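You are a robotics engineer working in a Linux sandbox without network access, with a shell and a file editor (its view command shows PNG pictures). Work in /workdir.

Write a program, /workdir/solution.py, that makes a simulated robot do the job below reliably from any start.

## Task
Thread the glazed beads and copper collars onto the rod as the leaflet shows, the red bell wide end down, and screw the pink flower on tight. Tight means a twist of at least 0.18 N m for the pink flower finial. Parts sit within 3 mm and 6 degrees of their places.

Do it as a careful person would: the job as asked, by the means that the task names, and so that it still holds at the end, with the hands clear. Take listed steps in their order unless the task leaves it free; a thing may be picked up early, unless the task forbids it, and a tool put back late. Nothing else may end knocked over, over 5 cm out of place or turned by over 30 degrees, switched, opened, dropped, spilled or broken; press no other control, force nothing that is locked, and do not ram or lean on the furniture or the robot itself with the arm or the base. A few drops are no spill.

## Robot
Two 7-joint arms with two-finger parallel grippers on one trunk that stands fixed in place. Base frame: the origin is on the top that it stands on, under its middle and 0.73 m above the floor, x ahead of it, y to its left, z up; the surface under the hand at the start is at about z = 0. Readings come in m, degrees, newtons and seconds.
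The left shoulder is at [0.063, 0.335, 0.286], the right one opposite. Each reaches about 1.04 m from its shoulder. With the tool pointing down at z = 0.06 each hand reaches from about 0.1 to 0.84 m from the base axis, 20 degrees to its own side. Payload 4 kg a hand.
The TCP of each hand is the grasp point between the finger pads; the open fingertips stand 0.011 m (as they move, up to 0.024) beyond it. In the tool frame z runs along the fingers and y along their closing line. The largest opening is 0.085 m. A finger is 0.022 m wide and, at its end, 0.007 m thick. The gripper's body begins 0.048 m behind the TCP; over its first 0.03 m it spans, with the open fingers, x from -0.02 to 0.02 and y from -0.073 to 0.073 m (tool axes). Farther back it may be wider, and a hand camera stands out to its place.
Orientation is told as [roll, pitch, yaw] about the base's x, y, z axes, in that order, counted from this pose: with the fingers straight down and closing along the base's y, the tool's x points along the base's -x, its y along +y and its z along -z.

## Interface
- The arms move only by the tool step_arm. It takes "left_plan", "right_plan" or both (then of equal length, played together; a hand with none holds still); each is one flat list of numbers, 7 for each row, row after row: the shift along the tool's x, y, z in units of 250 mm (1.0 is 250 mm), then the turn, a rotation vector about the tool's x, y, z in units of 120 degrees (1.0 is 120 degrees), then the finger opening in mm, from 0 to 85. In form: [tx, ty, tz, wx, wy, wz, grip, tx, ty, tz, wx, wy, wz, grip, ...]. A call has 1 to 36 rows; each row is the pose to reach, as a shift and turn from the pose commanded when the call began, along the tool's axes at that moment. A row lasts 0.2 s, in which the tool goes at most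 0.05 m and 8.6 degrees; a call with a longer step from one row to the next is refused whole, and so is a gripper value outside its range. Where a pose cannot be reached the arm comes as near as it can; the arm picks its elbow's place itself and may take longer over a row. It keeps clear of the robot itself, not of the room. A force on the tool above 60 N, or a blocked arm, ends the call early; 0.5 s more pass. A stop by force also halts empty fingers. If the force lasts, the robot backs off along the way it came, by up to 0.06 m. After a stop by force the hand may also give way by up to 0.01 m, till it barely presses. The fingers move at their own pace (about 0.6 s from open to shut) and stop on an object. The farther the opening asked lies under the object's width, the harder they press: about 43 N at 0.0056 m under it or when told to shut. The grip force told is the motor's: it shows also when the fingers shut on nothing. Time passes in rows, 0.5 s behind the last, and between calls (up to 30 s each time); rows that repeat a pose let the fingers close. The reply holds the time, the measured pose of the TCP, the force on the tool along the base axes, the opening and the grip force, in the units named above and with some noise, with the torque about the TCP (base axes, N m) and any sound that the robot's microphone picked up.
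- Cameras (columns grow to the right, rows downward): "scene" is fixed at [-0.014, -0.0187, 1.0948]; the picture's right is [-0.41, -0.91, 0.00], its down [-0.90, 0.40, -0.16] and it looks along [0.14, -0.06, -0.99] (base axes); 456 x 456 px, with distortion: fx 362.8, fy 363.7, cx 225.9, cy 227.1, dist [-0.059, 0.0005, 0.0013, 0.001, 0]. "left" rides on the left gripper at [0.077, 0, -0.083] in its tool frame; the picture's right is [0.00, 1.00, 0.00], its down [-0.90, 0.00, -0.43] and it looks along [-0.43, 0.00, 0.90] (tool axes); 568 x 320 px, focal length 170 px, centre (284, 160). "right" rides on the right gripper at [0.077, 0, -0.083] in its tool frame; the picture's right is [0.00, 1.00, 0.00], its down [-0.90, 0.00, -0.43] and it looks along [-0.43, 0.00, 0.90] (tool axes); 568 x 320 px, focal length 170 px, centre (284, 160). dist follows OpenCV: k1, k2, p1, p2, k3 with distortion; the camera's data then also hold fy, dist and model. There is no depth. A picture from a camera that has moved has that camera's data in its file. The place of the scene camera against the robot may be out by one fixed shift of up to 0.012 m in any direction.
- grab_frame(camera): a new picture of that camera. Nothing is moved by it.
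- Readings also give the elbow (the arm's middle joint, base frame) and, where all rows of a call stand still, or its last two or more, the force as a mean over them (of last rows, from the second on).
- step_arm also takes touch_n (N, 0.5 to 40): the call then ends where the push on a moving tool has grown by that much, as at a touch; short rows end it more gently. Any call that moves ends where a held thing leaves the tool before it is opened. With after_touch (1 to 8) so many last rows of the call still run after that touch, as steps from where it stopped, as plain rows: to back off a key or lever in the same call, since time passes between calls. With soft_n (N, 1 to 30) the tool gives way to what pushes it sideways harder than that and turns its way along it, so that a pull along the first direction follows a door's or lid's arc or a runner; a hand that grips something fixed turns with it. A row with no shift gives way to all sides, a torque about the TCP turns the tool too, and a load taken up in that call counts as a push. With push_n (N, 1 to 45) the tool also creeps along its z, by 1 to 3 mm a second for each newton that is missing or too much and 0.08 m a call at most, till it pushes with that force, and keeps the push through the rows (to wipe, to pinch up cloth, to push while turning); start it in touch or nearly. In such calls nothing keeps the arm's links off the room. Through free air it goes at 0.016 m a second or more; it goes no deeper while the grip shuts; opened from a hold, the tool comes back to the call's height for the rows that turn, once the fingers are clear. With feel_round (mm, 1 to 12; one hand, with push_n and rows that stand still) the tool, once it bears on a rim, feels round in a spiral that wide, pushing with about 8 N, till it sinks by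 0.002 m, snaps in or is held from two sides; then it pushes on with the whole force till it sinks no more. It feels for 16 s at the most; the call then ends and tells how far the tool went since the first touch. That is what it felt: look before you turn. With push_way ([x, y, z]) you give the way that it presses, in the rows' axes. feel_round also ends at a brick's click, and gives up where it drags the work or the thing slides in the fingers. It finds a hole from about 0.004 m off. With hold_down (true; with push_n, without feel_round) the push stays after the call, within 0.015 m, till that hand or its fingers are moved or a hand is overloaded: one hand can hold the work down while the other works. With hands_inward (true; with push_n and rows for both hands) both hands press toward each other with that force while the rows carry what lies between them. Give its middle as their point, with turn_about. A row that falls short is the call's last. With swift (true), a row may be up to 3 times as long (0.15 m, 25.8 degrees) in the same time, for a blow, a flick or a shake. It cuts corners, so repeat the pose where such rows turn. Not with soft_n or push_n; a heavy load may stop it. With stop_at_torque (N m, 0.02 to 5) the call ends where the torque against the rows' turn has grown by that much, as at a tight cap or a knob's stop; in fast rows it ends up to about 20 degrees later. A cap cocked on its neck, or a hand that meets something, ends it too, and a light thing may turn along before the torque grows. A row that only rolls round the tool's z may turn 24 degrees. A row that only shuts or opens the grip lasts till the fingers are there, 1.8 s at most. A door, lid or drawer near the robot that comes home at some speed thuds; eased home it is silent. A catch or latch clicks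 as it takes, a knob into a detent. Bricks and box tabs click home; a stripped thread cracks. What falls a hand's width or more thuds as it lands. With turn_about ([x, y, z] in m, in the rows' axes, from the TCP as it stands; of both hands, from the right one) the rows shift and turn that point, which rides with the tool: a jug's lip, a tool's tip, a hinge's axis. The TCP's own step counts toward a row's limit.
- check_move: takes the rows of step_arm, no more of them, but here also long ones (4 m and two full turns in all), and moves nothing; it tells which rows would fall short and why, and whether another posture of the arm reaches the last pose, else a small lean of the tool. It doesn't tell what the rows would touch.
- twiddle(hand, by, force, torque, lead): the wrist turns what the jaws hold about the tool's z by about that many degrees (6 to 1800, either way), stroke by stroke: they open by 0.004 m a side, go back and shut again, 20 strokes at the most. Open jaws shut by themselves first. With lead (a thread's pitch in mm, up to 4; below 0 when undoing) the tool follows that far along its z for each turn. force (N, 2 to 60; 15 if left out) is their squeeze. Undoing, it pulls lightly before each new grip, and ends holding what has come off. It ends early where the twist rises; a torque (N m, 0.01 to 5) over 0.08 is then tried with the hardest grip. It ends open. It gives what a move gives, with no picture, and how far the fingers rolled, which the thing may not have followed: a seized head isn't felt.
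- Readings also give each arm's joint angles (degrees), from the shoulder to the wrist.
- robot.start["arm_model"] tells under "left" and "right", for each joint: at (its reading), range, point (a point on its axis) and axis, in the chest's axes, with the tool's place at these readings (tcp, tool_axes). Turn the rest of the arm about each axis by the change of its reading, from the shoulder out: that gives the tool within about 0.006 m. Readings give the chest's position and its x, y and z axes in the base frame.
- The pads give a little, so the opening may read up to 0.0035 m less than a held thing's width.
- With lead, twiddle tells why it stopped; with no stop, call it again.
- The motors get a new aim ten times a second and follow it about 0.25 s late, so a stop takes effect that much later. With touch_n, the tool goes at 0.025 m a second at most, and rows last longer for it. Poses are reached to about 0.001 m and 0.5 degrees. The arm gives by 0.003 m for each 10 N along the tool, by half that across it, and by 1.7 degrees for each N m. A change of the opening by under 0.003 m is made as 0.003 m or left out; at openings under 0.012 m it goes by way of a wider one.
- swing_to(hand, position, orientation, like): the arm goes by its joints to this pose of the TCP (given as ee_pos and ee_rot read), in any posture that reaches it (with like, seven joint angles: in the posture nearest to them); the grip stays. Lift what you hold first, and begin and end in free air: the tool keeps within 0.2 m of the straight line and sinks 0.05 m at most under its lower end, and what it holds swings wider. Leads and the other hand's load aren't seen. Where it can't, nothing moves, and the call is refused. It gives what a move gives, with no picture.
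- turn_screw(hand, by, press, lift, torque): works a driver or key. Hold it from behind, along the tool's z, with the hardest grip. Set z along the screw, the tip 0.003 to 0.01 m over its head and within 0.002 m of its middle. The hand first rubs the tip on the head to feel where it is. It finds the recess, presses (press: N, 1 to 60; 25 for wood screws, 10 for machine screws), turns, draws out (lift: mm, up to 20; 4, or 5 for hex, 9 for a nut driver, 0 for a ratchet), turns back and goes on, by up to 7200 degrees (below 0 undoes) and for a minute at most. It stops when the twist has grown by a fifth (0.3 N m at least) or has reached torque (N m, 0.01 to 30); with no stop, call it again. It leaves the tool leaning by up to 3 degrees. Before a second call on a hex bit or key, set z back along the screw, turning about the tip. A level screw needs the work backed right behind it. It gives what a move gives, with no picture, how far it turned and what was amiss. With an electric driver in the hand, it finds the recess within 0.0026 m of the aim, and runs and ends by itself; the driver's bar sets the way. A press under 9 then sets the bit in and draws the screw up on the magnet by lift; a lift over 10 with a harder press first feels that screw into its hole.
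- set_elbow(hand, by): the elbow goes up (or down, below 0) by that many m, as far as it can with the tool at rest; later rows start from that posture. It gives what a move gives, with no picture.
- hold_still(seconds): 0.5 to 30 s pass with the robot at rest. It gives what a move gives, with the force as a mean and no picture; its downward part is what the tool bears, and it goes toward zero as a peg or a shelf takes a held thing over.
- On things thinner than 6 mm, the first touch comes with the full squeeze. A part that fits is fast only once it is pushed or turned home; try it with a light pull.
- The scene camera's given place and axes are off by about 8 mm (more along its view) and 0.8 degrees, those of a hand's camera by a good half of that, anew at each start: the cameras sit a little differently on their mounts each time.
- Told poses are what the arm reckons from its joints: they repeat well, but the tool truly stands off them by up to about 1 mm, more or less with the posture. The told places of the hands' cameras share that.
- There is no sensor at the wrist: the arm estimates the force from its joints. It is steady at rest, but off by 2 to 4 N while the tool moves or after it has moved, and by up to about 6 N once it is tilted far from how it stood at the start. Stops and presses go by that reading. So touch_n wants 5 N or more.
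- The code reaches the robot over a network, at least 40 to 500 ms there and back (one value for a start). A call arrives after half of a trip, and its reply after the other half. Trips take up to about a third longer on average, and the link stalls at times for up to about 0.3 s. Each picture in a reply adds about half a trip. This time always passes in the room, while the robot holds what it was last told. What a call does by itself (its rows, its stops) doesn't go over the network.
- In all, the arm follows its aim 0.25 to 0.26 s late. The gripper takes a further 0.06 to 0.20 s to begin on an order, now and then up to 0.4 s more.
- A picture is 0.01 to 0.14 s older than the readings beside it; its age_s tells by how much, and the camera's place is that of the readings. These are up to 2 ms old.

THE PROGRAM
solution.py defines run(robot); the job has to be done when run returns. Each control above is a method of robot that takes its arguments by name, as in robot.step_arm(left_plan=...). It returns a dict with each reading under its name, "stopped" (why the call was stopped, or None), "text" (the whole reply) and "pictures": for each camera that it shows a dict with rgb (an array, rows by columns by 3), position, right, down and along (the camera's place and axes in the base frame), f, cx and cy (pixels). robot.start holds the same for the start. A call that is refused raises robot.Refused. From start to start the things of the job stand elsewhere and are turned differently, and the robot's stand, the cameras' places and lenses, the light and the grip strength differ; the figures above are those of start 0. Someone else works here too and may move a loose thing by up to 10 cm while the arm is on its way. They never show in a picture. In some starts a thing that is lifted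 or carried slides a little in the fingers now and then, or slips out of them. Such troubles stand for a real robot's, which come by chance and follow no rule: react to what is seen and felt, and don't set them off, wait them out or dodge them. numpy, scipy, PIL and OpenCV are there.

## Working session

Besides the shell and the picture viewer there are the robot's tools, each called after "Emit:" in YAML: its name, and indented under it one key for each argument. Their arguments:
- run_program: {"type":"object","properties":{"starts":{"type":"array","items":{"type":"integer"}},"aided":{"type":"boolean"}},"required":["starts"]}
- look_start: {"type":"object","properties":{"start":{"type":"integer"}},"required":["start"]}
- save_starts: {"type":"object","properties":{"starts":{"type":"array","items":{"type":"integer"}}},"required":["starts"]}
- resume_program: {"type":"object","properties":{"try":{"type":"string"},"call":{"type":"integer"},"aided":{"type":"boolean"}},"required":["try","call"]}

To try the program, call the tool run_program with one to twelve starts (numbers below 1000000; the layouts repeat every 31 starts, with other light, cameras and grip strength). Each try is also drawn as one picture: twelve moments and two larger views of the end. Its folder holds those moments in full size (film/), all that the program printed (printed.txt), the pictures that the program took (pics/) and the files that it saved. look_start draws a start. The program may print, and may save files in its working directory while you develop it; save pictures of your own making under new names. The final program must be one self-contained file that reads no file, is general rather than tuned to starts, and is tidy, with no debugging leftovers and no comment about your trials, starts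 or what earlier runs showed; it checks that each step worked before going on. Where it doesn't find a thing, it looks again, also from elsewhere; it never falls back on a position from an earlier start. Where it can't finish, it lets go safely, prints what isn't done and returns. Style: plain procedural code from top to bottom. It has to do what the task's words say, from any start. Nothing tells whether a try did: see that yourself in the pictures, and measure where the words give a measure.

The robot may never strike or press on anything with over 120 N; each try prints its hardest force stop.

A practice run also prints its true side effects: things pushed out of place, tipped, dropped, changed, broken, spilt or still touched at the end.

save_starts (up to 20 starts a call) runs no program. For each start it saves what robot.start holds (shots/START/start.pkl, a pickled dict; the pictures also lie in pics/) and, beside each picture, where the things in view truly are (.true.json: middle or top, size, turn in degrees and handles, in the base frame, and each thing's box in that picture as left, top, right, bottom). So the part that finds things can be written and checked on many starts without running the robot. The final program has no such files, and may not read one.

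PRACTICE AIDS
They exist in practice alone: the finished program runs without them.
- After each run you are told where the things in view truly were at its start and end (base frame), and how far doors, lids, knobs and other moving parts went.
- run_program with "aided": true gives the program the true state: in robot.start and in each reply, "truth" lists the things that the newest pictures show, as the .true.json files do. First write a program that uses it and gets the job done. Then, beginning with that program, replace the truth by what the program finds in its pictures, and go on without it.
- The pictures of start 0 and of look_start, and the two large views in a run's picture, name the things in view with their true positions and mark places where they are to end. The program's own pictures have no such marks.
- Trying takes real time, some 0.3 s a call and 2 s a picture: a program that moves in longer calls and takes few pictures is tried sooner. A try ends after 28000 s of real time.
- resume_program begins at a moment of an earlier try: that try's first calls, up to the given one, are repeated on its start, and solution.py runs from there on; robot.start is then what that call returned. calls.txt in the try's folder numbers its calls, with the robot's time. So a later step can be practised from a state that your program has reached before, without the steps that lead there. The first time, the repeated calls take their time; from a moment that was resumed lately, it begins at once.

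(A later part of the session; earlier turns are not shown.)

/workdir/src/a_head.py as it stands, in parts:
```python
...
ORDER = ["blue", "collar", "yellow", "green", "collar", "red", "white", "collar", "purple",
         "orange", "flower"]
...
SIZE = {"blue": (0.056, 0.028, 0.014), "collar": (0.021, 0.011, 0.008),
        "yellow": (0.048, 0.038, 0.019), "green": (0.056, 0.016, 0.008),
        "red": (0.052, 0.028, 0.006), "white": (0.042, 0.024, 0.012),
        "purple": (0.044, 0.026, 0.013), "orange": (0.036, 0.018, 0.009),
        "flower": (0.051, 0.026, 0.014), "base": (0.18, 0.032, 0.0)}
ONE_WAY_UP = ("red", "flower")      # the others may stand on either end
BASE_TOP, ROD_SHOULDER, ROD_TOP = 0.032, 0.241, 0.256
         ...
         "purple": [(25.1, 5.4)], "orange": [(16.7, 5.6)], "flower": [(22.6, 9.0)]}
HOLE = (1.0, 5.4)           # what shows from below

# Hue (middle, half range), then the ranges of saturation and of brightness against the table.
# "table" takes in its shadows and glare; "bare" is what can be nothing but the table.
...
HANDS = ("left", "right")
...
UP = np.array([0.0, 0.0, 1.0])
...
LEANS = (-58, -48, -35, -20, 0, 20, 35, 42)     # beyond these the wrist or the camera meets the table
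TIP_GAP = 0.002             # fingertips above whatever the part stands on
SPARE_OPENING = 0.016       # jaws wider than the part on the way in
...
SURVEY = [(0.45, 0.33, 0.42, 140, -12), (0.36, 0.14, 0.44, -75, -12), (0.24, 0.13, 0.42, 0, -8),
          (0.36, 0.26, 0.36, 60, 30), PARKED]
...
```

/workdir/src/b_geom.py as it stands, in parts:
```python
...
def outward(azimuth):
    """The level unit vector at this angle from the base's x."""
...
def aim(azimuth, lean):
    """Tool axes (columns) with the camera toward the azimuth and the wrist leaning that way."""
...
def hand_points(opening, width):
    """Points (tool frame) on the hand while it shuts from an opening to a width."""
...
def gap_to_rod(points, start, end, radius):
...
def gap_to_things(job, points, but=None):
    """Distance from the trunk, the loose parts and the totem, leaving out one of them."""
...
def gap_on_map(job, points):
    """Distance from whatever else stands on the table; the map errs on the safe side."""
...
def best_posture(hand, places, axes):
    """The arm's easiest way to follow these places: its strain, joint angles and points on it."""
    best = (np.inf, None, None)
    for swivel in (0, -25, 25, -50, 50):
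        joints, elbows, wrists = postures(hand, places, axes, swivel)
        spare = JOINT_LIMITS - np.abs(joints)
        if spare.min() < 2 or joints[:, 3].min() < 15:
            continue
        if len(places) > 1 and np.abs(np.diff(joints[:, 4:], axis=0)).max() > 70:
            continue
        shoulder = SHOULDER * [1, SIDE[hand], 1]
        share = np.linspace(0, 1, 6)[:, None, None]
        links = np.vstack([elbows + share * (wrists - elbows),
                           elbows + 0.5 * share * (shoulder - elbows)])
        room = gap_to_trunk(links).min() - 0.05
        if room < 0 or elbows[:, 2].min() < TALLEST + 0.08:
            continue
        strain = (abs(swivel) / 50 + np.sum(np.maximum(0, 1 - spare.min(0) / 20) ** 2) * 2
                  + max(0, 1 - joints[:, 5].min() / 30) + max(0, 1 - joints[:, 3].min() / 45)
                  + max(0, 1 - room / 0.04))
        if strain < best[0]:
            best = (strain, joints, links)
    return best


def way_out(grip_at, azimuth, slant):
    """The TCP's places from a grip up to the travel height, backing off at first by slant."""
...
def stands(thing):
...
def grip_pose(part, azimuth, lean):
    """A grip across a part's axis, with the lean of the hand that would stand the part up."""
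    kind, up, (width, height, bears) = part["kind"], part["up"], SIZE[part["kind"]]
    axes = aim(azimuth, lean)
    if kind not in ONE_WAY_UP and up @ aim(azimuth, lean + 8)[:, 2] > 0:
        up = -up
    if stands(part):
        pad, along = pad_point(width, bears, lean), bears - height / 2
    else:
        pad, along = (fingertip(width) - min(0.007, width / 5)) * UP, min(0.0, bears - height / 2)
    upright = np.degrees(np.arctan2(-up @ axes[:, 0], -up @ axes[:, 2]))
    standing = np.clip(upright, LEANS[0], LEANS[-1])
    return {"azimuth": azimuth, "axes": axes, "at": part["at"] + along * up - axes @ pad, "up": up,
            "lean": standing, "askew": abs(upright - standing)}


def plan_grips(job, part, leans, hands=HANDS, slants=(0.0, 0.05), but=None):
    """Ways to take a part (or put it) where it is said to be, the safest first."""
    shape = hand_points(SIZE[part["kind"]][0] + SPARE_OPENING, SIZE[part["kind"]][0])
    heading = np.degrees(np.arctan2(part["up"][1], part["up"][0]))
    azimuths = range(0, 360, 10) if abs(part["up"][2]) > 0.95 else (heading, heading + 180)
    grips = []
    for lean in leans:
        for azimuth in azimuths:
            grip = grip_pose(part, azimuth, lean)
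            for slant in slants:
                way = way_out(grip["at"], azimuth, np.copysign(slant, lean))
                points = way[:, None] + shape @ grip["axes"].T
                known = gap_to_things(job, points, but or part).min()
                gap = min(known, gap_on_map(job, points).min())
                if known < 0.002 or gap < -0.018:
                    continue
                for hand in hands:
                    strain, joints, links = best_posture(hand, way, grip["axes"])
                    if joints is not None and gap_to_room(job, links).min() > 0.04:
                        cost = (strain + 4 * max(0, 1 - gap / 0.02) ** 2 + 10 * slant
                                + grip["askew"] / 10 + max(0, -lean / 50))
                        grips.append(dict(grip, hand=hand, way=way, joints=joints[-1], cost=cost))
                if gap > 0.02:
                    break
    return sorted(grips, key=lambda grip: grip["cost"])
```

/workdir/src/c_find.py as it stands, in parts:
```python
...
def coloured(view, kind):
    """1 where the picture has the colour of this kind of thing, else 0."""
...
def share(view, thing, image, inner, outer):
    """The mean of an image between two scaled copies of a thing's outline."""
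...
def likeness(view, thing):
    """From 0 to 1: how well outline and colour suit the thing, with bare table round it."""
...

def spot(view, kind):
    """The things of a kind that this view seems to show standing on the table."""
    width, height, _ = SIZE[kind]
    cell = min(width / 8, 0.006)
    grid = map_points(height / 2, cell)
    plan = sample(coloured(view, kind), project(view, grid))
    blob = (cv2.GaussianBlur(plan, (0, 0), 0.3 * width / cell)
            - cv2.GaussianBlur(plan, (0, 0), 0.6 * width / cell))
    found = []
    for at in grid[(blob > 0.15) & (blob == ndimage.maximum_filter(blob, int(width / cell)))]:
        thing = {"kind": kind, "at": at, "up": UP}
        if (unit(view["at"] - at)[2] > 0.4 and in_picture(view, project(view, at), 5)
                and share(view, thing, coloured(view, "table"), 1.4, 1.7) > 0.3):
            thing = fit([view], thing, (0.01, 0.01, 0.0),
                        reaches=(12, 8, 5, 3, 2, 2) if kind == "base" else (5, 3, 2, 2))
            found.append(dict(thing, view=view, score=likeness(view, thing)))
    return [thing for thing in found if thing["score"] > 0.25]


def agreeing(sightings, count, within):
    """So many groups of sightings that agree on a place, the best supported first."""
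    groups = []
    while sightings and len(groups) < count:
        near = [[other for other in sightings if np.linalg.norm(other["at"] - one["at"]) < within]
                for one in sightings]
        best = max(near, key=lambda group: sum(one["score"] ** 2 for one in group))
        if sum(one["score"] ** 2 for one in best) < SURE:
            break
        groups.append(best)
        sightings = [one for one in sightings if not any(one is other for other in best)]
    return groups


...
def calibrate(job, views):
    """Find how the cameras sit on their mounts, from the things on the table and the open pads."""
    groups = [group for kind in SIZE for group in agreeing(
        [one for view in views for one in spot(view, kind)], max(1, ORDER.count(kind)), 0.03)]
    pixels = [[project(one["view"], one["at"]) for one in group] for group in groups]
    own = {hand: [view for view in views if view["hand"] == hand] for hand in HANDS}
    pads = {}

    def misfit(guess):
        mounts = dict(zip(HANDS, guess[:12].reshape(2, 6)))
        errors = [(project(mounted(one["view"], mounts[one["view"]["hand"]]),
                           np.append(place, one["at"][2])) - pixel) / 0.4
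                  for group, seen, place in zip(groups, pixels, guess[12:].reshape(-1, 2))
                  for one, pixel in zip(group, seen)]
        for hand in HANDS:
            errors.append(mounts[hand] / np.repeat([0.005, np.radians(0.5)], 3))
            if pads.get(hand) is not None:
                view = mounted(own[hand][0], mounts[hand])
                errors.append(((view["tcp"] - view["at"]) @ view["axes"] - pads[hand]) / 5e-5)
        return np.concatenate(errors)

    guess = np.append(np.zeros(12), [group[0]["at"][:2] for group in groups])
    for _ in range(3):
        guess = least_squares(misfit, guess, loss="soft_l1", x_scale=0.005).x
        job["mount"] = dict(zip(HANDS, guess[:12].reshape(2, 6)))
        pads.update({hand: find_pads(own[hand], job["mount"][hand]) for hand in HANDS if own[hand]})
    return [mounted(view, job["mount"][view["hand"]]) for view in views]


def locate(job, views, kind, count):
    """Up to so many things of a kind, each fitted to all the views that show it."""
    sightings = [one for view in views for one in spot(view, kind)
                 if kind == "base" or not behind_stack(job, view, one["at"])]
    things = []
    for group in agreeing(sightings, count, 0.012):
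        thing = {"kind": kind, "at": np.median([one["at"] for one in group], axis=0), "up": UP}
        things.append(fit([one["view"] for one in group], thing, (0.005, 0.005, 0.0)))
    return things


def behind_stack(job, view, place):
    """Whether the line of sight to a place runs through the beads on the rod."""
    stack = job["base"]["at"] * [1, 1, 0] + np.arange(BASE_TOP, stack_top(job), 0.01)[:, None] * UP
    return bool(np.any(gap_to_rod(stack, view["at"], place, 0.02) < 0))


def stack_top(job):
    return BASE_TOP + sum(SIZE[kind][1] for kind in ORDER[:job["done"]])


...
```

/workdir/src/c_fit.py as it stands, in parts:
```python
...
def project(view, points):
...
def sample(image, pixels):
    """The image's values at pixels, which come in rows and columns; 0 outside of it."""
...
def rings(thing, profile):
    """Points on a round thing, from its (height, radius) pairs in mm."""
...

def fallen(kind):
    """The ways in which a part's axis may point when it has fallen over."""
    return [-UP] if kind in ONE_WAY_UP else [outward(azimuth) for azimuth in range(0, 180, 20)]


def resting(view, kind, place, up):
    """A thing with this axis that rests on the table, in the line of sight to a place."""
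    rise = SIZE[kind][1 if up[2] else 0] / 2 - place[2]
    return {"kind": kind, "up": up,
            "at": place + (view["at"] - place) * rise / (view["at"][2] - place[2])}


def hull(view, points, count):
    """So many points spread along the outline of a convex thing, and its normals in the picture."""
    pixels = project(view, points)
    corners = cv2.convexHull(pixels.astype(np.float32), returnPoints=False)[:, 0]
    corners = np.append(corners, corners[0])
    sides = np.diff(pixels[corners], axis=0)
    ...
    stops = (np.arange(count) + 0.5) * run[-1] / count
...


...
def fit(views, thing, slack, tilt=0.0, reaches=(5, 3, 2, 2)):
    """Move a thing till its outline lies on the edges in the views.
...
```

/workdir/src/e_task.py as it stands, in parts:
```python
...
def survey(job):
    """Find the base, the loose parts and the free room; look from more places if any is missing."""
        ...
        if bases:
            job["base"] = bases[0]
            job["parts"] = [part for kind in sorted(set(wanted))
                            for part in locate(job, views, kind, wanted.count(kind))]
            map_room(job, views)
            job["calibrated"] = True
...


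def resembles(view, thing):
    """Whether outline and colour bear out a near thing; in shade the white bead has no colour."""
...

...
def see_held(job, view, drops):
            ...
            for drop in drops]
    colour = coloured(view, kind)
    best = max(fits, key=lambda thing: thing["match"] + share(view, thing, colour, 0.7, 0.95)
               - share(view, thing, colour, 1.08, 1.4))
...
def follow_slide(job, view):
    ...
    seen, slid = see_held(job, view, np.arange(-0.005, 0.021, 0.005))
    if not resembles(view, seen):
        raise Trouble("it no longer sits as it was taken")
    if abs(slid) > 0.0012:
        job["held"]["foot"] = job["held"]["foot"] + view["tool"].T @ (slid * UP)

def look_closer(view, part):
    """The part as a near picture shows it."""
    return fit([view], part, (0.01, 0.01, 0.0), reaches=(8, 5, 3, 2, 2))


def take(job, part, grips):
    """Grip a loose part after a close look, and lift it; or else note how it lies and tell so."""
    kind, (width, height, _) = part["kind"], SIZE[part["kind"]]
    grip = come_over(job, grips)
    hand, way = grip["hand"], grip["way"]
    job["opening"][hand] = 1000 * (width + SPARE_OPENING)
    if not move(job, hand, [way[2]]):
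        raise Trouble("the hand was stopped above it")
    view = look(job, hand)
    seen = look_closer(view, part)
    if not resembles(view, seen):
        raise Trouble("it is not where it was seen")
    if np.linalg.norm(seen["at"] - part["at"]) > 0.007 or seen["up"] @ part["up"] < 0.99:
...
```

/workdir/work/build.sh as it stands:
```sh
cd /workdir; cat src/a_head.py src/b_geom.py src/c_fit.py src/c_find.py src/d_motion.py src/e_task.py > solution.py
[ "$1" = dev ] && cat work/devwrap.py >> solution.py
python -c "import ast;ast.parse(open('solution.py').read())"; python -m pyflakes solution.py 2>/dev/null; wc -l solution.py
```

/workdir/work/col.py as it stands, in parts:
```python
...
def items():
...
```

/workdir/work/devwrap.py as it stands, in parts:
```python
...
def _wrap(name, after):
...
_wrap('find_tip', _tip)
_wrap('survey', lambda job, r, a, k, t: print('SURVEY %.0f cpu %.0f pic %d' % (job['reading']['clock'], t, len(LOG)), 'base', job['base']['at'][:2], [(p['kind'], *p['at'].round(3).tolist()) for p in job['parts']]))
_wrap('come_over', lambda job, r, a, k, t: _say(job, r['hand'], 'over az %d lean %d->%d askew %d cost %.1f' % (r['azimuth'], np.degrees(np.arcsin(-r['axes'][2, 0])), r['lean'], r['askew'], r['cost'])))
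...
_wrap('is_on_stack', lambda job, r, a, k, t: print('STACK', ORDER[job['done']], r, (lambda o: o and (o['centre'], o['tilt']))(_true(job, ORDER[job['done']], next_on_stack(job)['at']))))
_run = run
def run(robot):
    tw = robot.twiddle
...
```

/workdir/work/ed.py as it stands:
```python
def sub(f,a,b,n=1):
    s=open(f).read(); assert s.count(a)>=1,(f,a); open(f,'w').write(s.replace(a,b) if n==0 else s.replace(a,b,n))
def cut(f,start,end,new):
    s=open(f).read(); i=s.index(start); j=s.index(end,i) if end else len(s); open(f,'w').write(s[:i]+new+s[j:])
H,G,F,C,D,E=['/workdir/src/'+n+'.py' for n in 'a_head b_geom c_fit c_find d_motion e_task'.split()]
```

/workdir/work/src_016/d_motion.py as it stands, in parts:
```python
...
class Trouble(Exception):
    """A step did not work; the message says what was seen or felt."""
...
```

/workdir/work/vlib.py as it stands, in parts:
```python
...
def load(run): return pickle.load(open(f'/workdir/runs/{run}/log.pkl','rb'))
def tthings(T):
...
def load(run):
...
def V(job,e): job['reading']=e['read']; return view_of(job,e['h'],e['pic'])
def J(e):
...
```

View /workdir/work/a.png

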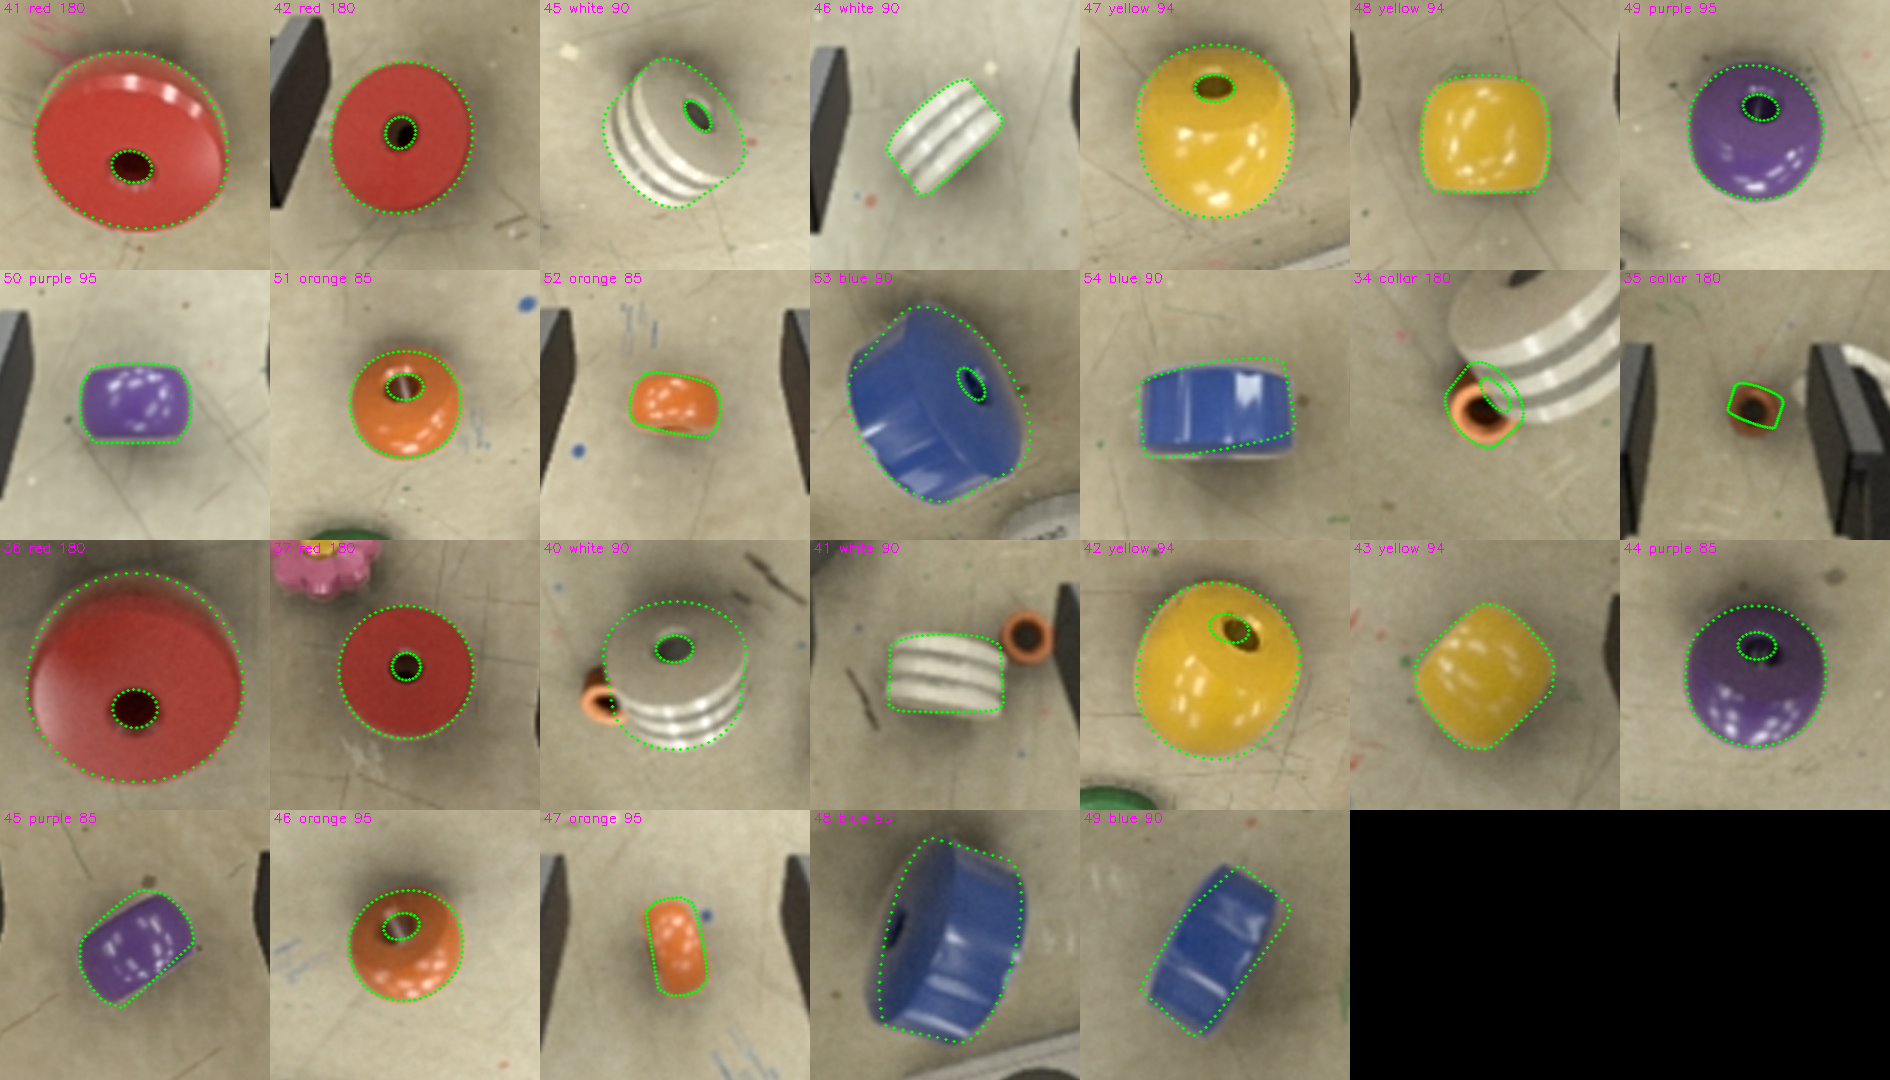

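```bash
cd /workdir; python - <<'EOF'
exec(open('/workdir/work/ed.py').read())
cut(F,'def fallen','def hull','''def fallen(kind):
    """The ways in which a part's axis may point when it has fallen over."""
    return [-UP] if kind in ONE_WAY_UP else [outward(azimuth) for azimuth in range(0, 180, 10)]


def resting(kind, place, up, eye):
    """A thing with this axis that rests on the table, on the line from an eye through a place."""
    rise = SIZE[kind][1 if up[2] else 0] / 2 - place[2]
    return {"kind": kind, "up": up, "at": place + (eye - place) * rise / (eye - place)[2]}


''')
sub(C,'''def spot(view, kind):
    """The things of a kind that this view seems to show standing on the table."""''','''def spot(view, kind, ups=(UP,)):
    """The things of a kind that this view seems to show on the table, with one of these axes."""''')
cut(C,'''            thing = fit([view], thing, (0.01, 0.01, 0.0),''','def agreeing','''            reaches = (12, 8, 5, 3, 2, 2) if kind == "base" else (5, 3, 2, 2)
            fits = [fit([view], resting(kind, at, up, view["at"]), (0.01, 0.01, 0.0), reaches=reaches)
                    for up in ups]
            found.append(max((dict(one, view=view, score=likeness(view, one)) for one in fits),
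                             key=lambda one: one["score"]))
    return [thing for thing in found if thing["score"] > 0.25]


''')
cut(C,'def locate','def behind_stack','''def locate(job, views, kind, count, ups=(UP,)):
    """Up to so many things of a kind, each fitted to all the views that show it."""
    sightings = [one for view in views for one in spot(view, kind, ups[::2] if ups[2:] else ups)
                 if kind == "base" or not behind_stack(job, view, one["at"])]
    things = []
    for group in agreeing(sightings, count, 0.012):
        at = np.median([one["at"] for one in group], axis=0)
        fits = [fit([one["view"] for one in group], resting(kind, at, up, at + UP), (0.005, 0.005, 0.0))
                for up in ups]
        things.append(dict(max(fits, key=lambda thing: thing["match"]), support=sum(one["score"] ** 2 for one in group)))
    return things


''')
cut(E,'def look_closer','def take(','''def look_closer(view, part):
    """Where a loose part is and how it lies, by a near picture."""
    def fitted(up):
        return fit([view], resting(part["kind"], part["at"], up, view["at"]), (0.01, 0.01, 0.0),
                   reaches=(8, 5, 3, 2, 2))

    seen = fitted(UP)
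    if part["kind"] == "flower":
        eye = sample(coloured(view, "yellow"), project(view, rings(seen, [FLOWER_EYE]))[None])
        return seen if eye.mean() > 0.3 else fitted(-UP)
    if seen["match"] > 0.75:
        return seen
    return max([seen] + [fitted(up) for up in fallen(part["kind"])],
               key=lambda thing: fitness(view, thing))


''')
sub(E,'''def resembles''','''def fitness(view, thing):
    """How well a near thing's outline lies on edges, with its colour inside and not outside."""
    colour = coloured(view, thing["kind"])
    return (thing["match"] + share(view, thing, colour, 0.7, 0.95)
            - share(view, thing, colour, 1.08, 1.4))


def resembles''')
cut(E,'    colour = coloured(view, kind)\n    best','    return best','''    best = max(fits, key=lambda thing: fitness(view, thing))
''')
sub(E,'''    if not resembles(view, seen):
        raise Trouble("it is not where it was seen")
    if np.linalg.norm(seen["at"] - part["at"]) > 0.007 or seen["up"] @ part["up"] < 0.99:''','''    if not resembles(view, seen) or seen["match"] < 0.4:
        raise Trouble("it is not where it was seen")
    turned = seen["up"][2] != part["up"][2] or abs(seen["up"] @ part["up"]) < 0.96
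    if turned or np.linalg.norm(seen["at"] - part["at"]) > 0.007:''')
sub(H,'''HOLE = (1.0, 5.4)           # what shows from below
''','''HOLE = (1.0, 5.4)           # what shows from below
FLOWER_EYE = (24.0, 4.0)    # a ring within its yellow middle
''')
EOF
cat > work/sf.py <<'EOF'
exec(open('/workdir/work/vlib.py').read())
import sys
for run in sys.argv[1:]:
    L=[e for e in load(run) if e['tag']=='look_round']; L=L[-10:] if run.startswith('017') else L[10:20] if len(L)>10 else L
    job,_=J(L[0]); job['mount']=load(run)[-1]['state']['mount']; job['base']=load(run)[-1]['state']['base']; views=[V(job,e) for e in L]; T=tthings([o for e in L for o in e['truth']])
    for k in sorted(set(ORDER[job['done']:])):
        n=ORDER[job['done']:].count(k); row=[]
        for ups in([UP],[UP]+fallen(k)) if run.startswith('017') else [[UP]]:
            t=time.time(); P=locate(job,views,k,n,ups); r=[]
            for p in P:
                o=min([x for x in T if x['kind']==k],key=lambda x:np.linalg.norm(x['at']-p['at']))
                r.append('t%d e%.0f m%.2f s%.1f up%s'%(o['tilt'],1000*np.linalg.norm((o['at']-p['at'])[:2]),p['match'],p['support'],p['up'].round(1)))
            row.append('%s %.0fs'%(r,time.time()-t))
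        print(run[-7:],k,*row)
EOF
python work/sf.py 017_start2 017_start20 > work/o1.txt & python work/sf.py $(cd runs; ls -d 014_* 016_*) > work/o2.txt; wait; cat work/o1.txt; python - <<'EOF'
import re,collections,numpy as np
np.set_printoptions(precision=2,suppress=True)
D=collections.defaultdict(list)
for l in open('/workdir/work/o2.txt'):
    for m in re.findall(r't(\d+) e(\d+) m([\d.]+) s([\d.]+)',l): D[l.split()[1]].append([float(x) for x in m])
for k,v in D.items():
    a=np.array(v); print(k,len(a),'tilt',a[:,0].max(),'err',np.sort(a[:,1])[-2:],'match',np.sort(a[:,2])[:4],np.median(a[:,2]),'support',np.sort(a[:,3])[:4])
EOF
```

```text
_start2 blue [] 0s ['t90 e2 m0.75 s5.4 up[0.9 0.5 0. ]'] 1s
_start2 collar ['t0 e1 m0.71 s4.4 up[-0.  0.  1.]', 't0 e1 m0.74 s4.4 up[0. 0. 1.]', 't0 e1 m0.74 s3.9 up[0. 0. 1.]'] 1s ['t0 e1 m0.71 s6.0 up[-0.  0.  1.]', 't0 e1 m0.74 s5.8 up[0. 0. 1.]', 't0 e1 m0.74 s5.4 up[0. 0. 1.]'] 3s
_start2 flower ['t0 e1 m0.76 s4.6 up[ 0. -0.  1.]'] 0s ['t0 e1 m0.76 s4.6 up[ 0. -0.  1.]'] 0s
_start2 green ['t0 e0 m0.86 s4.0 up[0. 0. 1.]'] 0s ['t0 e0 m0.86 s4.0 up[0. 0. 1.]'] 1s
_start2 orange ['t85 e8 m0.42 s1.9 up[0. 0. 1.]'] 0s ['t85 e1 m0.91 s3.5 up[-0.3  0.9  0. ]'] 2s
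_start2 purple ['t95 e9 m0.59 s2.4 up[-0.  0.  1.]'] 0s ['t95 e1 m0.85 s3.5 up[-0.2  1.   0. ]'] 1s
_start2 red ['t180 e1 m0.49 s4.4 up[ 0. -0.  1.]'] 0s ['t180 e2 m0.97 s7.2 up[ 0.  0. -1.]'] 0s
_start2 white [] 1s ['t90 e0 m0.68 s0.8 up[ 0.2  1.  -0. ]'] 8s
_start2 yellow ['t94 e3 m0.58 s2.1 up[0. 0. 1.]'] 0s ['t94 e1 m0.77 s3.5 up[-0.2  1.  -0. ]'] 0s
start20 blue [] 0s ['t90 e2 m0.78 s5.1 up[0.9 0.5 0. ]'] 1s
start20 collar ['t180 e0 m0.80 s4.2 up[-0.  0.  1.]', 't0 e1 m0.78 s4.0 up[ 0. -0.  1.]', 't0 e1 m0.76 s3.0 up[0. 0. 1.]'] 1s ['t0 e1 m0.78 s5.0 up[ 0. -0.  1.]', 't180 e0 m0.76 s4.8 up[-0.  0.  1.]', 't0 e1 m0.76 s4.1 up[0. 0. 1.]'] 5s
start20 flower ['t0 e1 m0.77 s2.5 up[0. 0. 1.]'] 0s ['t0 e1 m0.77 s2.5 up[0. 0. 1.]'] 0s
start20 green ['t0 e0 m0.91 s5.9 up[-0.  0.  1.]'] 0s ['t0 e0 m0.91 s5.9 up[-0.  0.  1.]'] 1s
start20 orange ['t95 e3 m0.39 s1.4 up[-0. -0.  1.]'] 0s ['t95 e1 m0.86 s5.5 up[ 0.8  0.6 -0. ]'] 1s
start20 purple ['t85 e9 m0.55 s2.8 up[-0. -0.  1.]'] 0s ['t85 e1 m0.89 s4.9 up[-0.  1. -0.]'] 1s
start20 red ['t180 e10 m0.47 s2.6 up[ 0. -0.  1.]'] 0s ['t180 e1 m0.96 s3.5 up[-0. -0. -1.]'] 0s
start20 white ['t90 e8 m0.43 s0.5 up[-0.  0.  1.]'] 1s ['t90 e0 m0.87 s1.9 up[-0.  1. -0.]'] 9s
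start20 yellow ['t94 e2 m0.67 s3.2 up[-0. -0.  1.]'] 0s ['t94 e1 m0.78 s4.5 up[0.5 0.9 0. ]'] 1s
blue 10 tilt 0.0 err [1. 2.] match [0.92 0.93 0.95 0.96] 0.965 support [5.1 5.8 5.9 5.9]
collar 41 tilt 90.0 err [2. 5.] match [0.46 0.69 0.71 0.72] 0.78 support [0.9 2.7 3.  3.1]
flower 16 tilt 0.0 err [1. 2.] match [0.76 0.78 0.79 0.8 ] 0.81 support [2.7 2.9 2.9 3. ]
green 13 tilt 0.0 err [1. 2.] match [0.88 0.89 0.9  0.9 ] 0.92 support [3.2 3.4 4.7 4.9]
orange 16 tilt 0.0 err [1. 2.] match [0.9  0.91 0.92 0.92] 0.93 support [2.5 3.7 4.4 4.5]
purple 16 tilt 0.0 err [2. 2.] match [0.89 0.9  0.91 0.94] 0.95 support [2.8 4.7 5.  5.4]
red 16 tilt 0.0 err [2. 2.] match [0.84 0.9  0.9  0.91] 0.955 support [4.6 4.9 5.  5.1]
white 16 tilt 0.0 err [1. 2.] match [0.83 0.84 0.85 0.85] 0.875 support [1.8 1.9 2.9 2.9]
yellow 11 tilt 0.0 err [2. 2.] match [0.84 0.85 0.86 0.86] 0.89 support [2.8 3.6 3.9 4. ]
```

```bash
cd /workdir; python - <<'EOF'
exec(open('/workdir/work/ed.py').read())
cut(C,'def locate','def behind_stack','''def locate(job, views, kind, count):
    """Up to so many things of a kind, each fitted to all the views that show it."""
    others = [] if kind == "base" else fallen(kind)
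    sightings = [one for view in views for one in spot(view, kind, [UP] + others[::2])
                 if kind == "base" or not behind_stack(job, view, one["at"])]
    things = []
    for group in agreeing(sightings, count, 0.012):
        at, shown_in = np.median([one["at"] for one in group], axis=0), [one["view"] for one in group]
        fits = [fit(shown_in, resting(kind, at, up, at + UP), (0.005, 0.005, 0.0))
                for up in [UP] + others]
        things.append(max(fits, key=lambda thing: thing["match"] + 0.05 * stands(thing)))
    return things


''')
sub(C,'def spot(view, kind, ups=(UP,)):','def spot(view, kind, ups):')
sub(C,'[one for view in views for one in spot(view, kind)], max(1, ORDER.count(kind)), 0.03)]','[one for view in views for one in spot(view, kind, [UP])], ORDER.count(kind) or 1, 0.03)]')
sub(G,'''    standing = np.clip(upright, LEANS[0], LEANS[-1])
''','''    standing = np.clip(upright, LEANS[0] if up[2] > -0.95 else LEAN_ON_RIM, LEANS[-1])
''')
sub(H,'TIP_GAP = 0.002 ','LEAN_ON_RIM = -72           # for setting an overturned part on its rim, from where it rights itself\nTIP_GAP = 0.002 ')
sub(G,'''    if kind not in ONE_WAY_UP and up @ aim(azimuth, lean + 8)[:, 2] > 0:''','''    if kind not in ONE_WAY_UP and up @ aim(azimuth, lean + 8)[:, 2] > 0:''')
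sub(G,'max(0, -lean / 50))','max(0, -lean / 70))')
sub('/workdir/work/devwrap.py',"*p['at'].round(3).tolist())","*p['at'].round(3).tolist(), *([] if stands(p) else [p['up'].round(1).tolist()]))")
sub('/workdir/work/devwrap.py',"_run = run\n","_wrap('look_closer', lambda view, r, a, k, t: print('   seen', r['kind'], r['at'], r['up'], 'match %.2f' % r['match']))\n_run = run\n")
EOF
cat > work/sf.py <<'EOF'
exec(open('/workdir/work/vlib.py').read())
import sys
for run in sys.argv[1:]:
    A=load(run); L=[e for e in A if e['tag']=='look_round']; L=L[-10:]
    job,_=J(L[-1]); job['mount']=A[-1]['state']['mount']; job['base']=A[-1]['state']['base']; views=[V(job,e) for e in L]; T=tthings([o for e in L for o in e['truth']])
    row=[]; t=time.time()
    for k in sorted(set(ORDER)):
        P=locate(job,views,k,ORDER.count(k)+1)
        for p in P:
            o=min([x for x in T if x['kind']==k]+[dict(at=np.ones(3),tilt=0)],key=lambda x:np.linalg.norm(x['at']-p['at'])); err=1000*np.linalg.norm((o['at']-p['at']))
            if err>3.5 or stands(p)!=(o['tilt']<20): row.append('%s t%d e%.0f m%.2f %s up%s'%(k,o['tilt'],err,p['match'],p['at'],p['up'].round(1)))
        n=len({tuple(x['at'].round(2)) for x in T if x['kind']==k and x['at'][2]<0.03})
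        if len(P)<n: row.append('MISSING '+k)
    print(run,job['done'],'%.0fs'%(time.time()-t),row)
EOF
python work/sf.py $(cd runs; ls -d 014_* 016_start1*) > work/o1.txt & python work/sf.py $(cd runs; ls -d 016_start[4-9] 017_*) > work/o2.txt; wait; cat work/o1.txt work/o2.txt; tail -3 runs/017_start2/calls.txt; grep -n "LAID blue" -A3 runs/017_*/printed.txt | cut -c1-120
```

```text
014_start1 0 17s []
014_start11 10 8s ['white t0 e394 m0.25 [0.53 0.18 0.02] up[-0.8  0.6  0. ]']
014_start25 0 16s ['orange t0 e517 m0.44 [ 0.42 -0.06  0.02] up[-0.6  0.8 -0. ]']
014_start3 0 18s ['white t0 e459 m0.68 [0.15 0.3  0.02] up[ 1.   0.2 -0. ]']
016_start10 10 7s []
016_start12 3 14s ['collar t0 e248 m0.66 [0.26 0.32 0.01] up[ 1.   0.2 -0. ]']
016_start13 0 18s ['collar t0 e411 m0.63 [0.23 0.14 0.01] up[ 0.6  0.8 -0. ]']
016_start14 0 20s ['collar t0 e145 m0.68 [ 0.47 -0.06  0.01] up[-1.   0.2 -0. ]']
016_start15 2 15s ['collar t0 e62 m0.56 [0.5  0.19 0.01] up[-0.8  0.6 -0. ]']
016_start17 10 7s ['MISSING flower']
016_start4 4 14s ['collar t0 e263 m0.62 [0.36 0.39 0.01] up[-0.6  0.8  0. ]']
016_start5 3 16s []
016_start6 3 16s ['collar t0 e207 m0.62 [0.29 0.1  0.01] up[ 1.   0.2 -0. ]', 'white t0 e308 m0.29 [-0.03 -0.1   0.01] up[-0. -0.  1.]']
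016_start7 0 16s ['collar t0 e228 m0.58 [0.36 0.41 0.01] up[-0.8  0.6  0. ]']
016_start8 0 18s ['collar t0 e173 m0.68 [ 0.12 -0.04  0.01] up[1.  0.2 0. ]']
016_start9 0 18s ['collar t0 e518 m0.62 [0.2  0.1  0.01] up[ 0.9  0.5 -0. ]']
017_start2 0 17s ['collar t0 e345 m0.60 [0.49 0.42 0.01] up[ 0.2  1.  -0. ]', 'white t90 e340 m0.44 [0.52 0.07 0.02] up[-0.8  0.6 -0. ]']
017_start20 0 19s ['collar t180 e0 m0.76 [ 0.48 -0.16  0.01] up[-0.  0.  1.]', 'collar t180 e476 m0.54 [0.24 0.26 0.01] up[ 0.2  1.  -0. ]']
277 736.7 s grab_frame
278 740.1 s swing_to
279 740.3 s grab_frame
runs/017_start2/printed.txt:58:LAID blue [ 0.4   -0.02   0.014] axis [-0.866 -0.5   -0.   ] {'name': 'blue fluted bead',
runs/017_start2/printed.txt-59-485 over az 70 lean 35->35 askew 0 cost 0.0 | l [0.2813, -0.136, 0.3601] [-0.2, 0.9, -2.0
runs/017_start2/printed.txt-60-487 pic 41 hover | l [0.2818, -0.1357, 0.1095] [0.8, 0.2, -0.7] 0.0688 [ 37  36 -12 111 -
runs/017_start2/printed.txt-61-494 over az 0 lean -50->-50 askew 0 cost 1.0 | l [0.2717, -0.1404, 0.3596] [-0.6, 0.5, -0
--
runs/017_start20/printed.txt:65:LAID blue [0.4   0.06  0.014] axis [-0.866 -0.5   -0.   ] {'name': 'blue fluted bead', '
runs/017_start20/printed.txt-66-494 over az 240 lean 35->35 askew 0 cost 0.7 | r [0.4763, -0.1462, 0.3598] [2.4, -1.8, -
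runs/017_start20/printed.txt-67-497 pic 34 hover | r [0.4763, -0.1458, 0.1129] [1.4, 0.6, 0.2] 0.0371 [ -7  30 -17 127 -
runs/017_start20/printed.txt-68-505 over az 300 lean -50->-50 askew 0 cost 2.4 | r [0.4749, -0.1306, 0.3601] [-0.8, -0.9
```

```bash
cd /workdir; python - <<'EOF'
exec(open('/workdir/work/ed.py').read())
sub(C,'if kind == "base" or not behind_stack(job, view, one["at"])]','if kind == "base" or in_the_open(job, view, one["at"])]')
sub(C,'''0.05 * stands(thing)))
    return things
''','''0.05 * stands(thing)))
    return [thing for thing in things if thing["match"] > 0.45]
''')
cut(C,'def behind_stack','def stack_top','''def in_the_open(job, view, place):
    """Whether a place is neither within a thing found before, nor seen through the stack."""
    stack = job["base"]["at"] * [1, 1, 0] + np.arange(BASE_TOP, stack_top(job), 0.01)[:, None] * UP
    return gap_to_things(job, place) > 0 and np.all(gap_to_rod(stack, view["at"], place, 0.02) > 0)


''')
sub(E,'''            job["base"] = bases[0]
            job["parts"] = [part for kind in sorted(set(wanted))
                            for part in locate(job, views, kind, wanted.count(kind))]
''','''            job["base"], job["parts"] = bases[0], []
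            for kind in sorted(set(wanted), key=SIZE.get, reverse=True):
                job["parts"] += locate(job, views, kind, wanted.count(kind))
''')
sub('/workdir/work/sf.py',"    for k in sorted(set(ORDER)):\n        P=locate(job,views,k,ORDER.count(k)+1)\n","    job['parts']=[]\n    for k in sorted(set(ORDER),key=SIZE.get,reverse=True):\n        P=locate(job,views,k,ORDER.count(k)+1); job['parts']+=P\n")
EOF
python work/sf.py $(cd runs; ls -d 014_* 016_start1*) > work/o1.txt & python work/sf.py $(cd runs; ls -d 016_start[4-9] 017_*) > work/o2.txt; wait; cat work/o1.txt work/o2.txt; sh work/build.sh dev;  tail -3 runs/017_start20/calls.txt
```

```text
014_start1 0 17s []
014_start11 10 8s []
014_start25 0 16s []
014_start3 0 18s ['white t0 e459 m0.68 [0.15 0.3  0.02] up[ 1.   0.2 -0. ]']
016_start10 10 7s []
016_start12 3 14s []
016_start13 0 17s []
016_start14 0 19s []
016_start15 2 15s []
016_start17 10 7s ['MISSING flower']
016_start4 4 13s []
016_start5 3 16s []
016_start6 3 16s []
016_start7 0 15s []
016_start8 0 17s []
016_start9 0 17s []
017_start2 0 17s []
017_start20 0 19s ['collar t180 e0 m0.76 [ 0.48 -0.16  0.01] up[-0.  0.  1.]']
1210 solution.py
292 801.3 s grab_frame
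293 805.1 s swing_to
294 805.5 s grab_frame
```

Emit:
resume_program:
  try: "017_start2"
  call: 278
  aided: true

```text
start 2: the program ran to its end; ended at 1913 s after 504 calls; force stops 0; side effects: none; picture: runs/018_start2/film.png
truly, at the start (base frame, m): blue fluted bead middle [0.408, 0.031, 0.014], turned -2.0 degrees; copper collar middle [0.172, 0.207, 0.006], turned 9.0 degrees; yellow round bead middle [0.155, -0.141, 0.019], turned -158.0 degrees; green flat bead middle [0.474, 0.292, 0.008], turned -91.0 degrees; copper collar middle [0.059, 0.1, 0.006], turned -69.0 degrees; red bell bead middle [0.009, 0.195, 0.014], turned -8.0 degrees; white grooved bead middle [0.624, 0.327, 0.012], turned 79.0 degrees; copper collar middle [0.189, 0.259, 0.006], turned 169.0 degrees; purple barrel bead middle [0.192, 0.047, 0.013], turned -167.0 degrees; orange small bead middle [0.475, 0.412, 0.009], turned 133.0 degrees; pink flower finial middle [0.312, 0.334, 0.013], turned -76.0 degrees; glaze jar middle [0.449, -0.159, 0.053], turned -121.0 degrees; glaze jar middle [0.378, -0.251, 0.053], turned -135.0 degrees; totem base middle [0.293, 0.138, 0.128], turned -135.0 degrees; glaze jar middle [0.297, -0.332, 0.053], turned -149.0 degrees; totem leaflet middle [0.708, 0.15, 0.133], turned -133.0 degrees
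truly, at the end (base frame, m): blue fluted bead middle [0.4, -0.021, 0.028], turned 120.0 degrees; copper collar middle [0.172, 0.207, 0.006], turned 9.0 degrees; yellow round bead middle [0.601, 0.341, 0.024], turned -36.0 degrees; green flat bead middle [0.474, 0.292, 0.008], turned -91.0 degrees; copper collar middle [0.059, 0.1, 0.006], turned -69.0 degrees; red bell bead middle [0.27, -0.114, 0.014], turned 23.0 degrees; white grooved bead middle [0.317, 0.341, 0.021], turned 170.0 degrees; copper collar middle [0.189, 0.259, 0.006], turned 169.0 degrees; purple barrel bead middle [0.357, 0.457, 0.022], turned 5.0 degrees; orange small bead middle [0.482, 0.42, 0.018], turned 14.0 degrees; pink flower finial middle [0.462, 0.148, 0.013], turned 82.0 degrees
.......................................................................................................................................................................................................................................................................................................................................................................................................................................................................................................................................................................................................................................................................................................................................................................................................................................................................................................................................................................................................................................................................................................................................................................................................................................................................................................................................................................................................................................................................................................................................................................................................................................................................................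............................................................................................................................................................................................................................................................................................................................................................................................................................................................................................................................................................................................................................................................................................................................................................................................................................................................................................................
```

```bash
cd /workdir; grep -v "^\.\.\." runs/018_start2/printed.txt | cut -c1-400 | head -20; cat > work/t.py <<'EOF'
exec(open('/workdir/work/vlib.py').read())
A=load('018_start2'); L=A[:10]
job={'mount':{h:np.zeros(6) for h in HANDS},'done':0,'held':None,'calibrated':False}
def look_round(job,poses): return [V(job,e) for e in L] if poses is SURVEY else []
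survey(job); pickle.dump(job,open('work/j.pkl','wb'))
p=[p for p in job['parts'] if p['kind']=='blue'][0]; print(p)
shape=hand_points(.072,.056)
for az in(30,210):
  for lean in LEANS:
    g=grip_pose(p,az,lean); way=way_out(g['at'],az,0); P=way[:,None]+shape@g['axes'].T
    print(az,lean,'%.3f %.3f'%(gap_to_things(job,P,p).min(),gap_on_map(job,P).min()),[round(float(best_posture(h,way,g['axes'])[0]),1) for h in HANDS])
EOF
python work/t.py
```

```text
SURVEY 808 cpu 20 pic 10 base [0.2944 0.1376] [('blue', 0.402, -0.021, 0.028, [0.9, 0.5, -0.0]), ('green', 0.475, 0.292, 0.008), ('red', 0.271, -0.115, 0.014, [0.0, -0.0, -1.0]), ('flower', 0.463, 0.149, 0.013), ('yellow', 0.602, 0.341, 0.024, [-0.2, 1.0, -0.0]), ('purple', 0.358, 0.456, 0.022, [-0.2, 1.0, 0.0]), ('white', 0.317, 0.341, 0.021, [0.2, 1.0, -0.0]), ('orange', 0.484, 0.421, 0.018, [-0
835 over az 209 lean 35->-54 askew 0 cost 0.0 | l [0.3953, -0.0248, 0.3603] [0.0, -0.1, 0.7] 0.0853 [67 23  0 76 34 85 77]  
837 pic 10 take | l [0.3957, -0.0253, 0.1134] [-1.1, -1.0, 0.1] 0.0724 [69 40  2 98 42 54 53]  
   seen blue [ 0.4017 -0.0214  0.028 ] [0.866 0.5   0.   ] match 0.97
841 over az 210 lean 35->-55 askew 0 cost 0.0 | l [0.3959, -0.0251, 0.3596] [-0.4, -0.6, -1.1] 0.0724 [67 23  0 76 35 85 77]  
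844 pic 11 take | l [0.3954, -0.025, 0.1141] [-1.4, -0.3, 1.0] 0.0724 [68 40  2 98 42 54 53]  
   seen blue [ 0.4018 -0.0211  0.028 ] [0.866 0.5   0.   ] match 0.92
848 over az 210 lean 35->-55 askew 0 cost 0.0 | l [0.3958, -0.0248, 0.3603] [-1.5, -1.1, -0.7] 0.0724 [67 23  0 76 35 85 77]  
850 pic 12 take | l [0.3955, -0.0249, 0.1136] [-0.9, -0.5, 1.3] 0.0724 [69 40  2 98 42 54 53]  
   seen blue [ 0.4021 -0.0214  0.028 ] [0.866 0.5   0.   ] match 0.92
853 over az 210 lean 35->-55 askew 0 cost 0.0 | l [0.3963, -0.0253, 0.3599] [-0.6, -1.5, -0.9] 0.0724 [67 23  0 76 35 85 77]  
856 pic 13 take | l [0.3956, -0.0246, 0.1138] [0.0, -1.6, 0.7] 0.0724 [69 40  2 98 42 54 53]  
   seen blue [ 0.402  -0.0216  0.028 ] [0.866 0.5   0.   ] match 0.94
860 over az 210 lean 35->-55 askew 0 cost 0.0 | l [0.3963, -0.0259, 0.3595] [-0.7, -1.3, -1.4] 0.0724 [67 24  0 76 35 85 77]  
863 pic 14 take | l [0.3956, -0.0249, 0.1144] [-0.5, 0.0, -1.1] 0.0724 [68 40  2 98 42 54 53]  
   seen blue [ 0.4019 -0.0211  0.028 ] [0.866 0.5   0.   ] match 0.95
867 over az 210 lean 35->-55 askew 0 cost 0.0 | l [0.3954, -0.0254, 0.3595] [-1.5, -1.0, -0.5] 0.0724 [67 23 -1 76 35 85 77]  
870 pic 15 take | l [0.3955, -0.0237, 0.1142] [-0.6, -1.1, -0.6] 0.0724 [68 40  1 98 42 54 53]  
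   seen blue [ 0.402  -0.0211  0.028 ] [0.866 0.5   0.   ] match 0.91
874 over az 210 lean 35->-55 askew 0 cost 0.0 | l [0.3955, -0.0249, 0.3592] [0.1, -0.4, -1.4] 0.0724 [66 23 -1 76 35 85 77]  
{'kind': 'blue', 'up': array([ 0.87,  0.5 , -0.  ]), 'at': array([ 0.4 , -0.02,  0.03]), 'match': np.float32(0.7806378)}
30 -58 0.017 0.025 [0.0, inf]
30 -48 0.034 0.024 [0.0, inf]
30 -35 0.040 0.025 [0.0, 1.3]
30 -20 0.043 0.022 [0.0, 0.5]
30 0 0.047 0.019 [0.0, 0.0]
30 20 0.048 -0.028 [0.0, inf]
30 35 0.046 -0.052 [0.4, inf]
30 42 0.046 -0.075 [0.7, inf]
210 -58 0.045 -0.103 [1.2, inf]
210 -48 0.046 -0.085 [0.9, inf]
210 -35 0.046 -0.052 [0.4, inf]
210 -20 0.048 -0.013 [0.0, inf]
210 0 0.047 0.026 [0.0, 0.5]
210 20 0.043 0.022 [0.0, 0.5]
210 35 0.024 0.025 [0.0, 1.3]
210 42 0.007 0.025 [0.0, 2.1]
```

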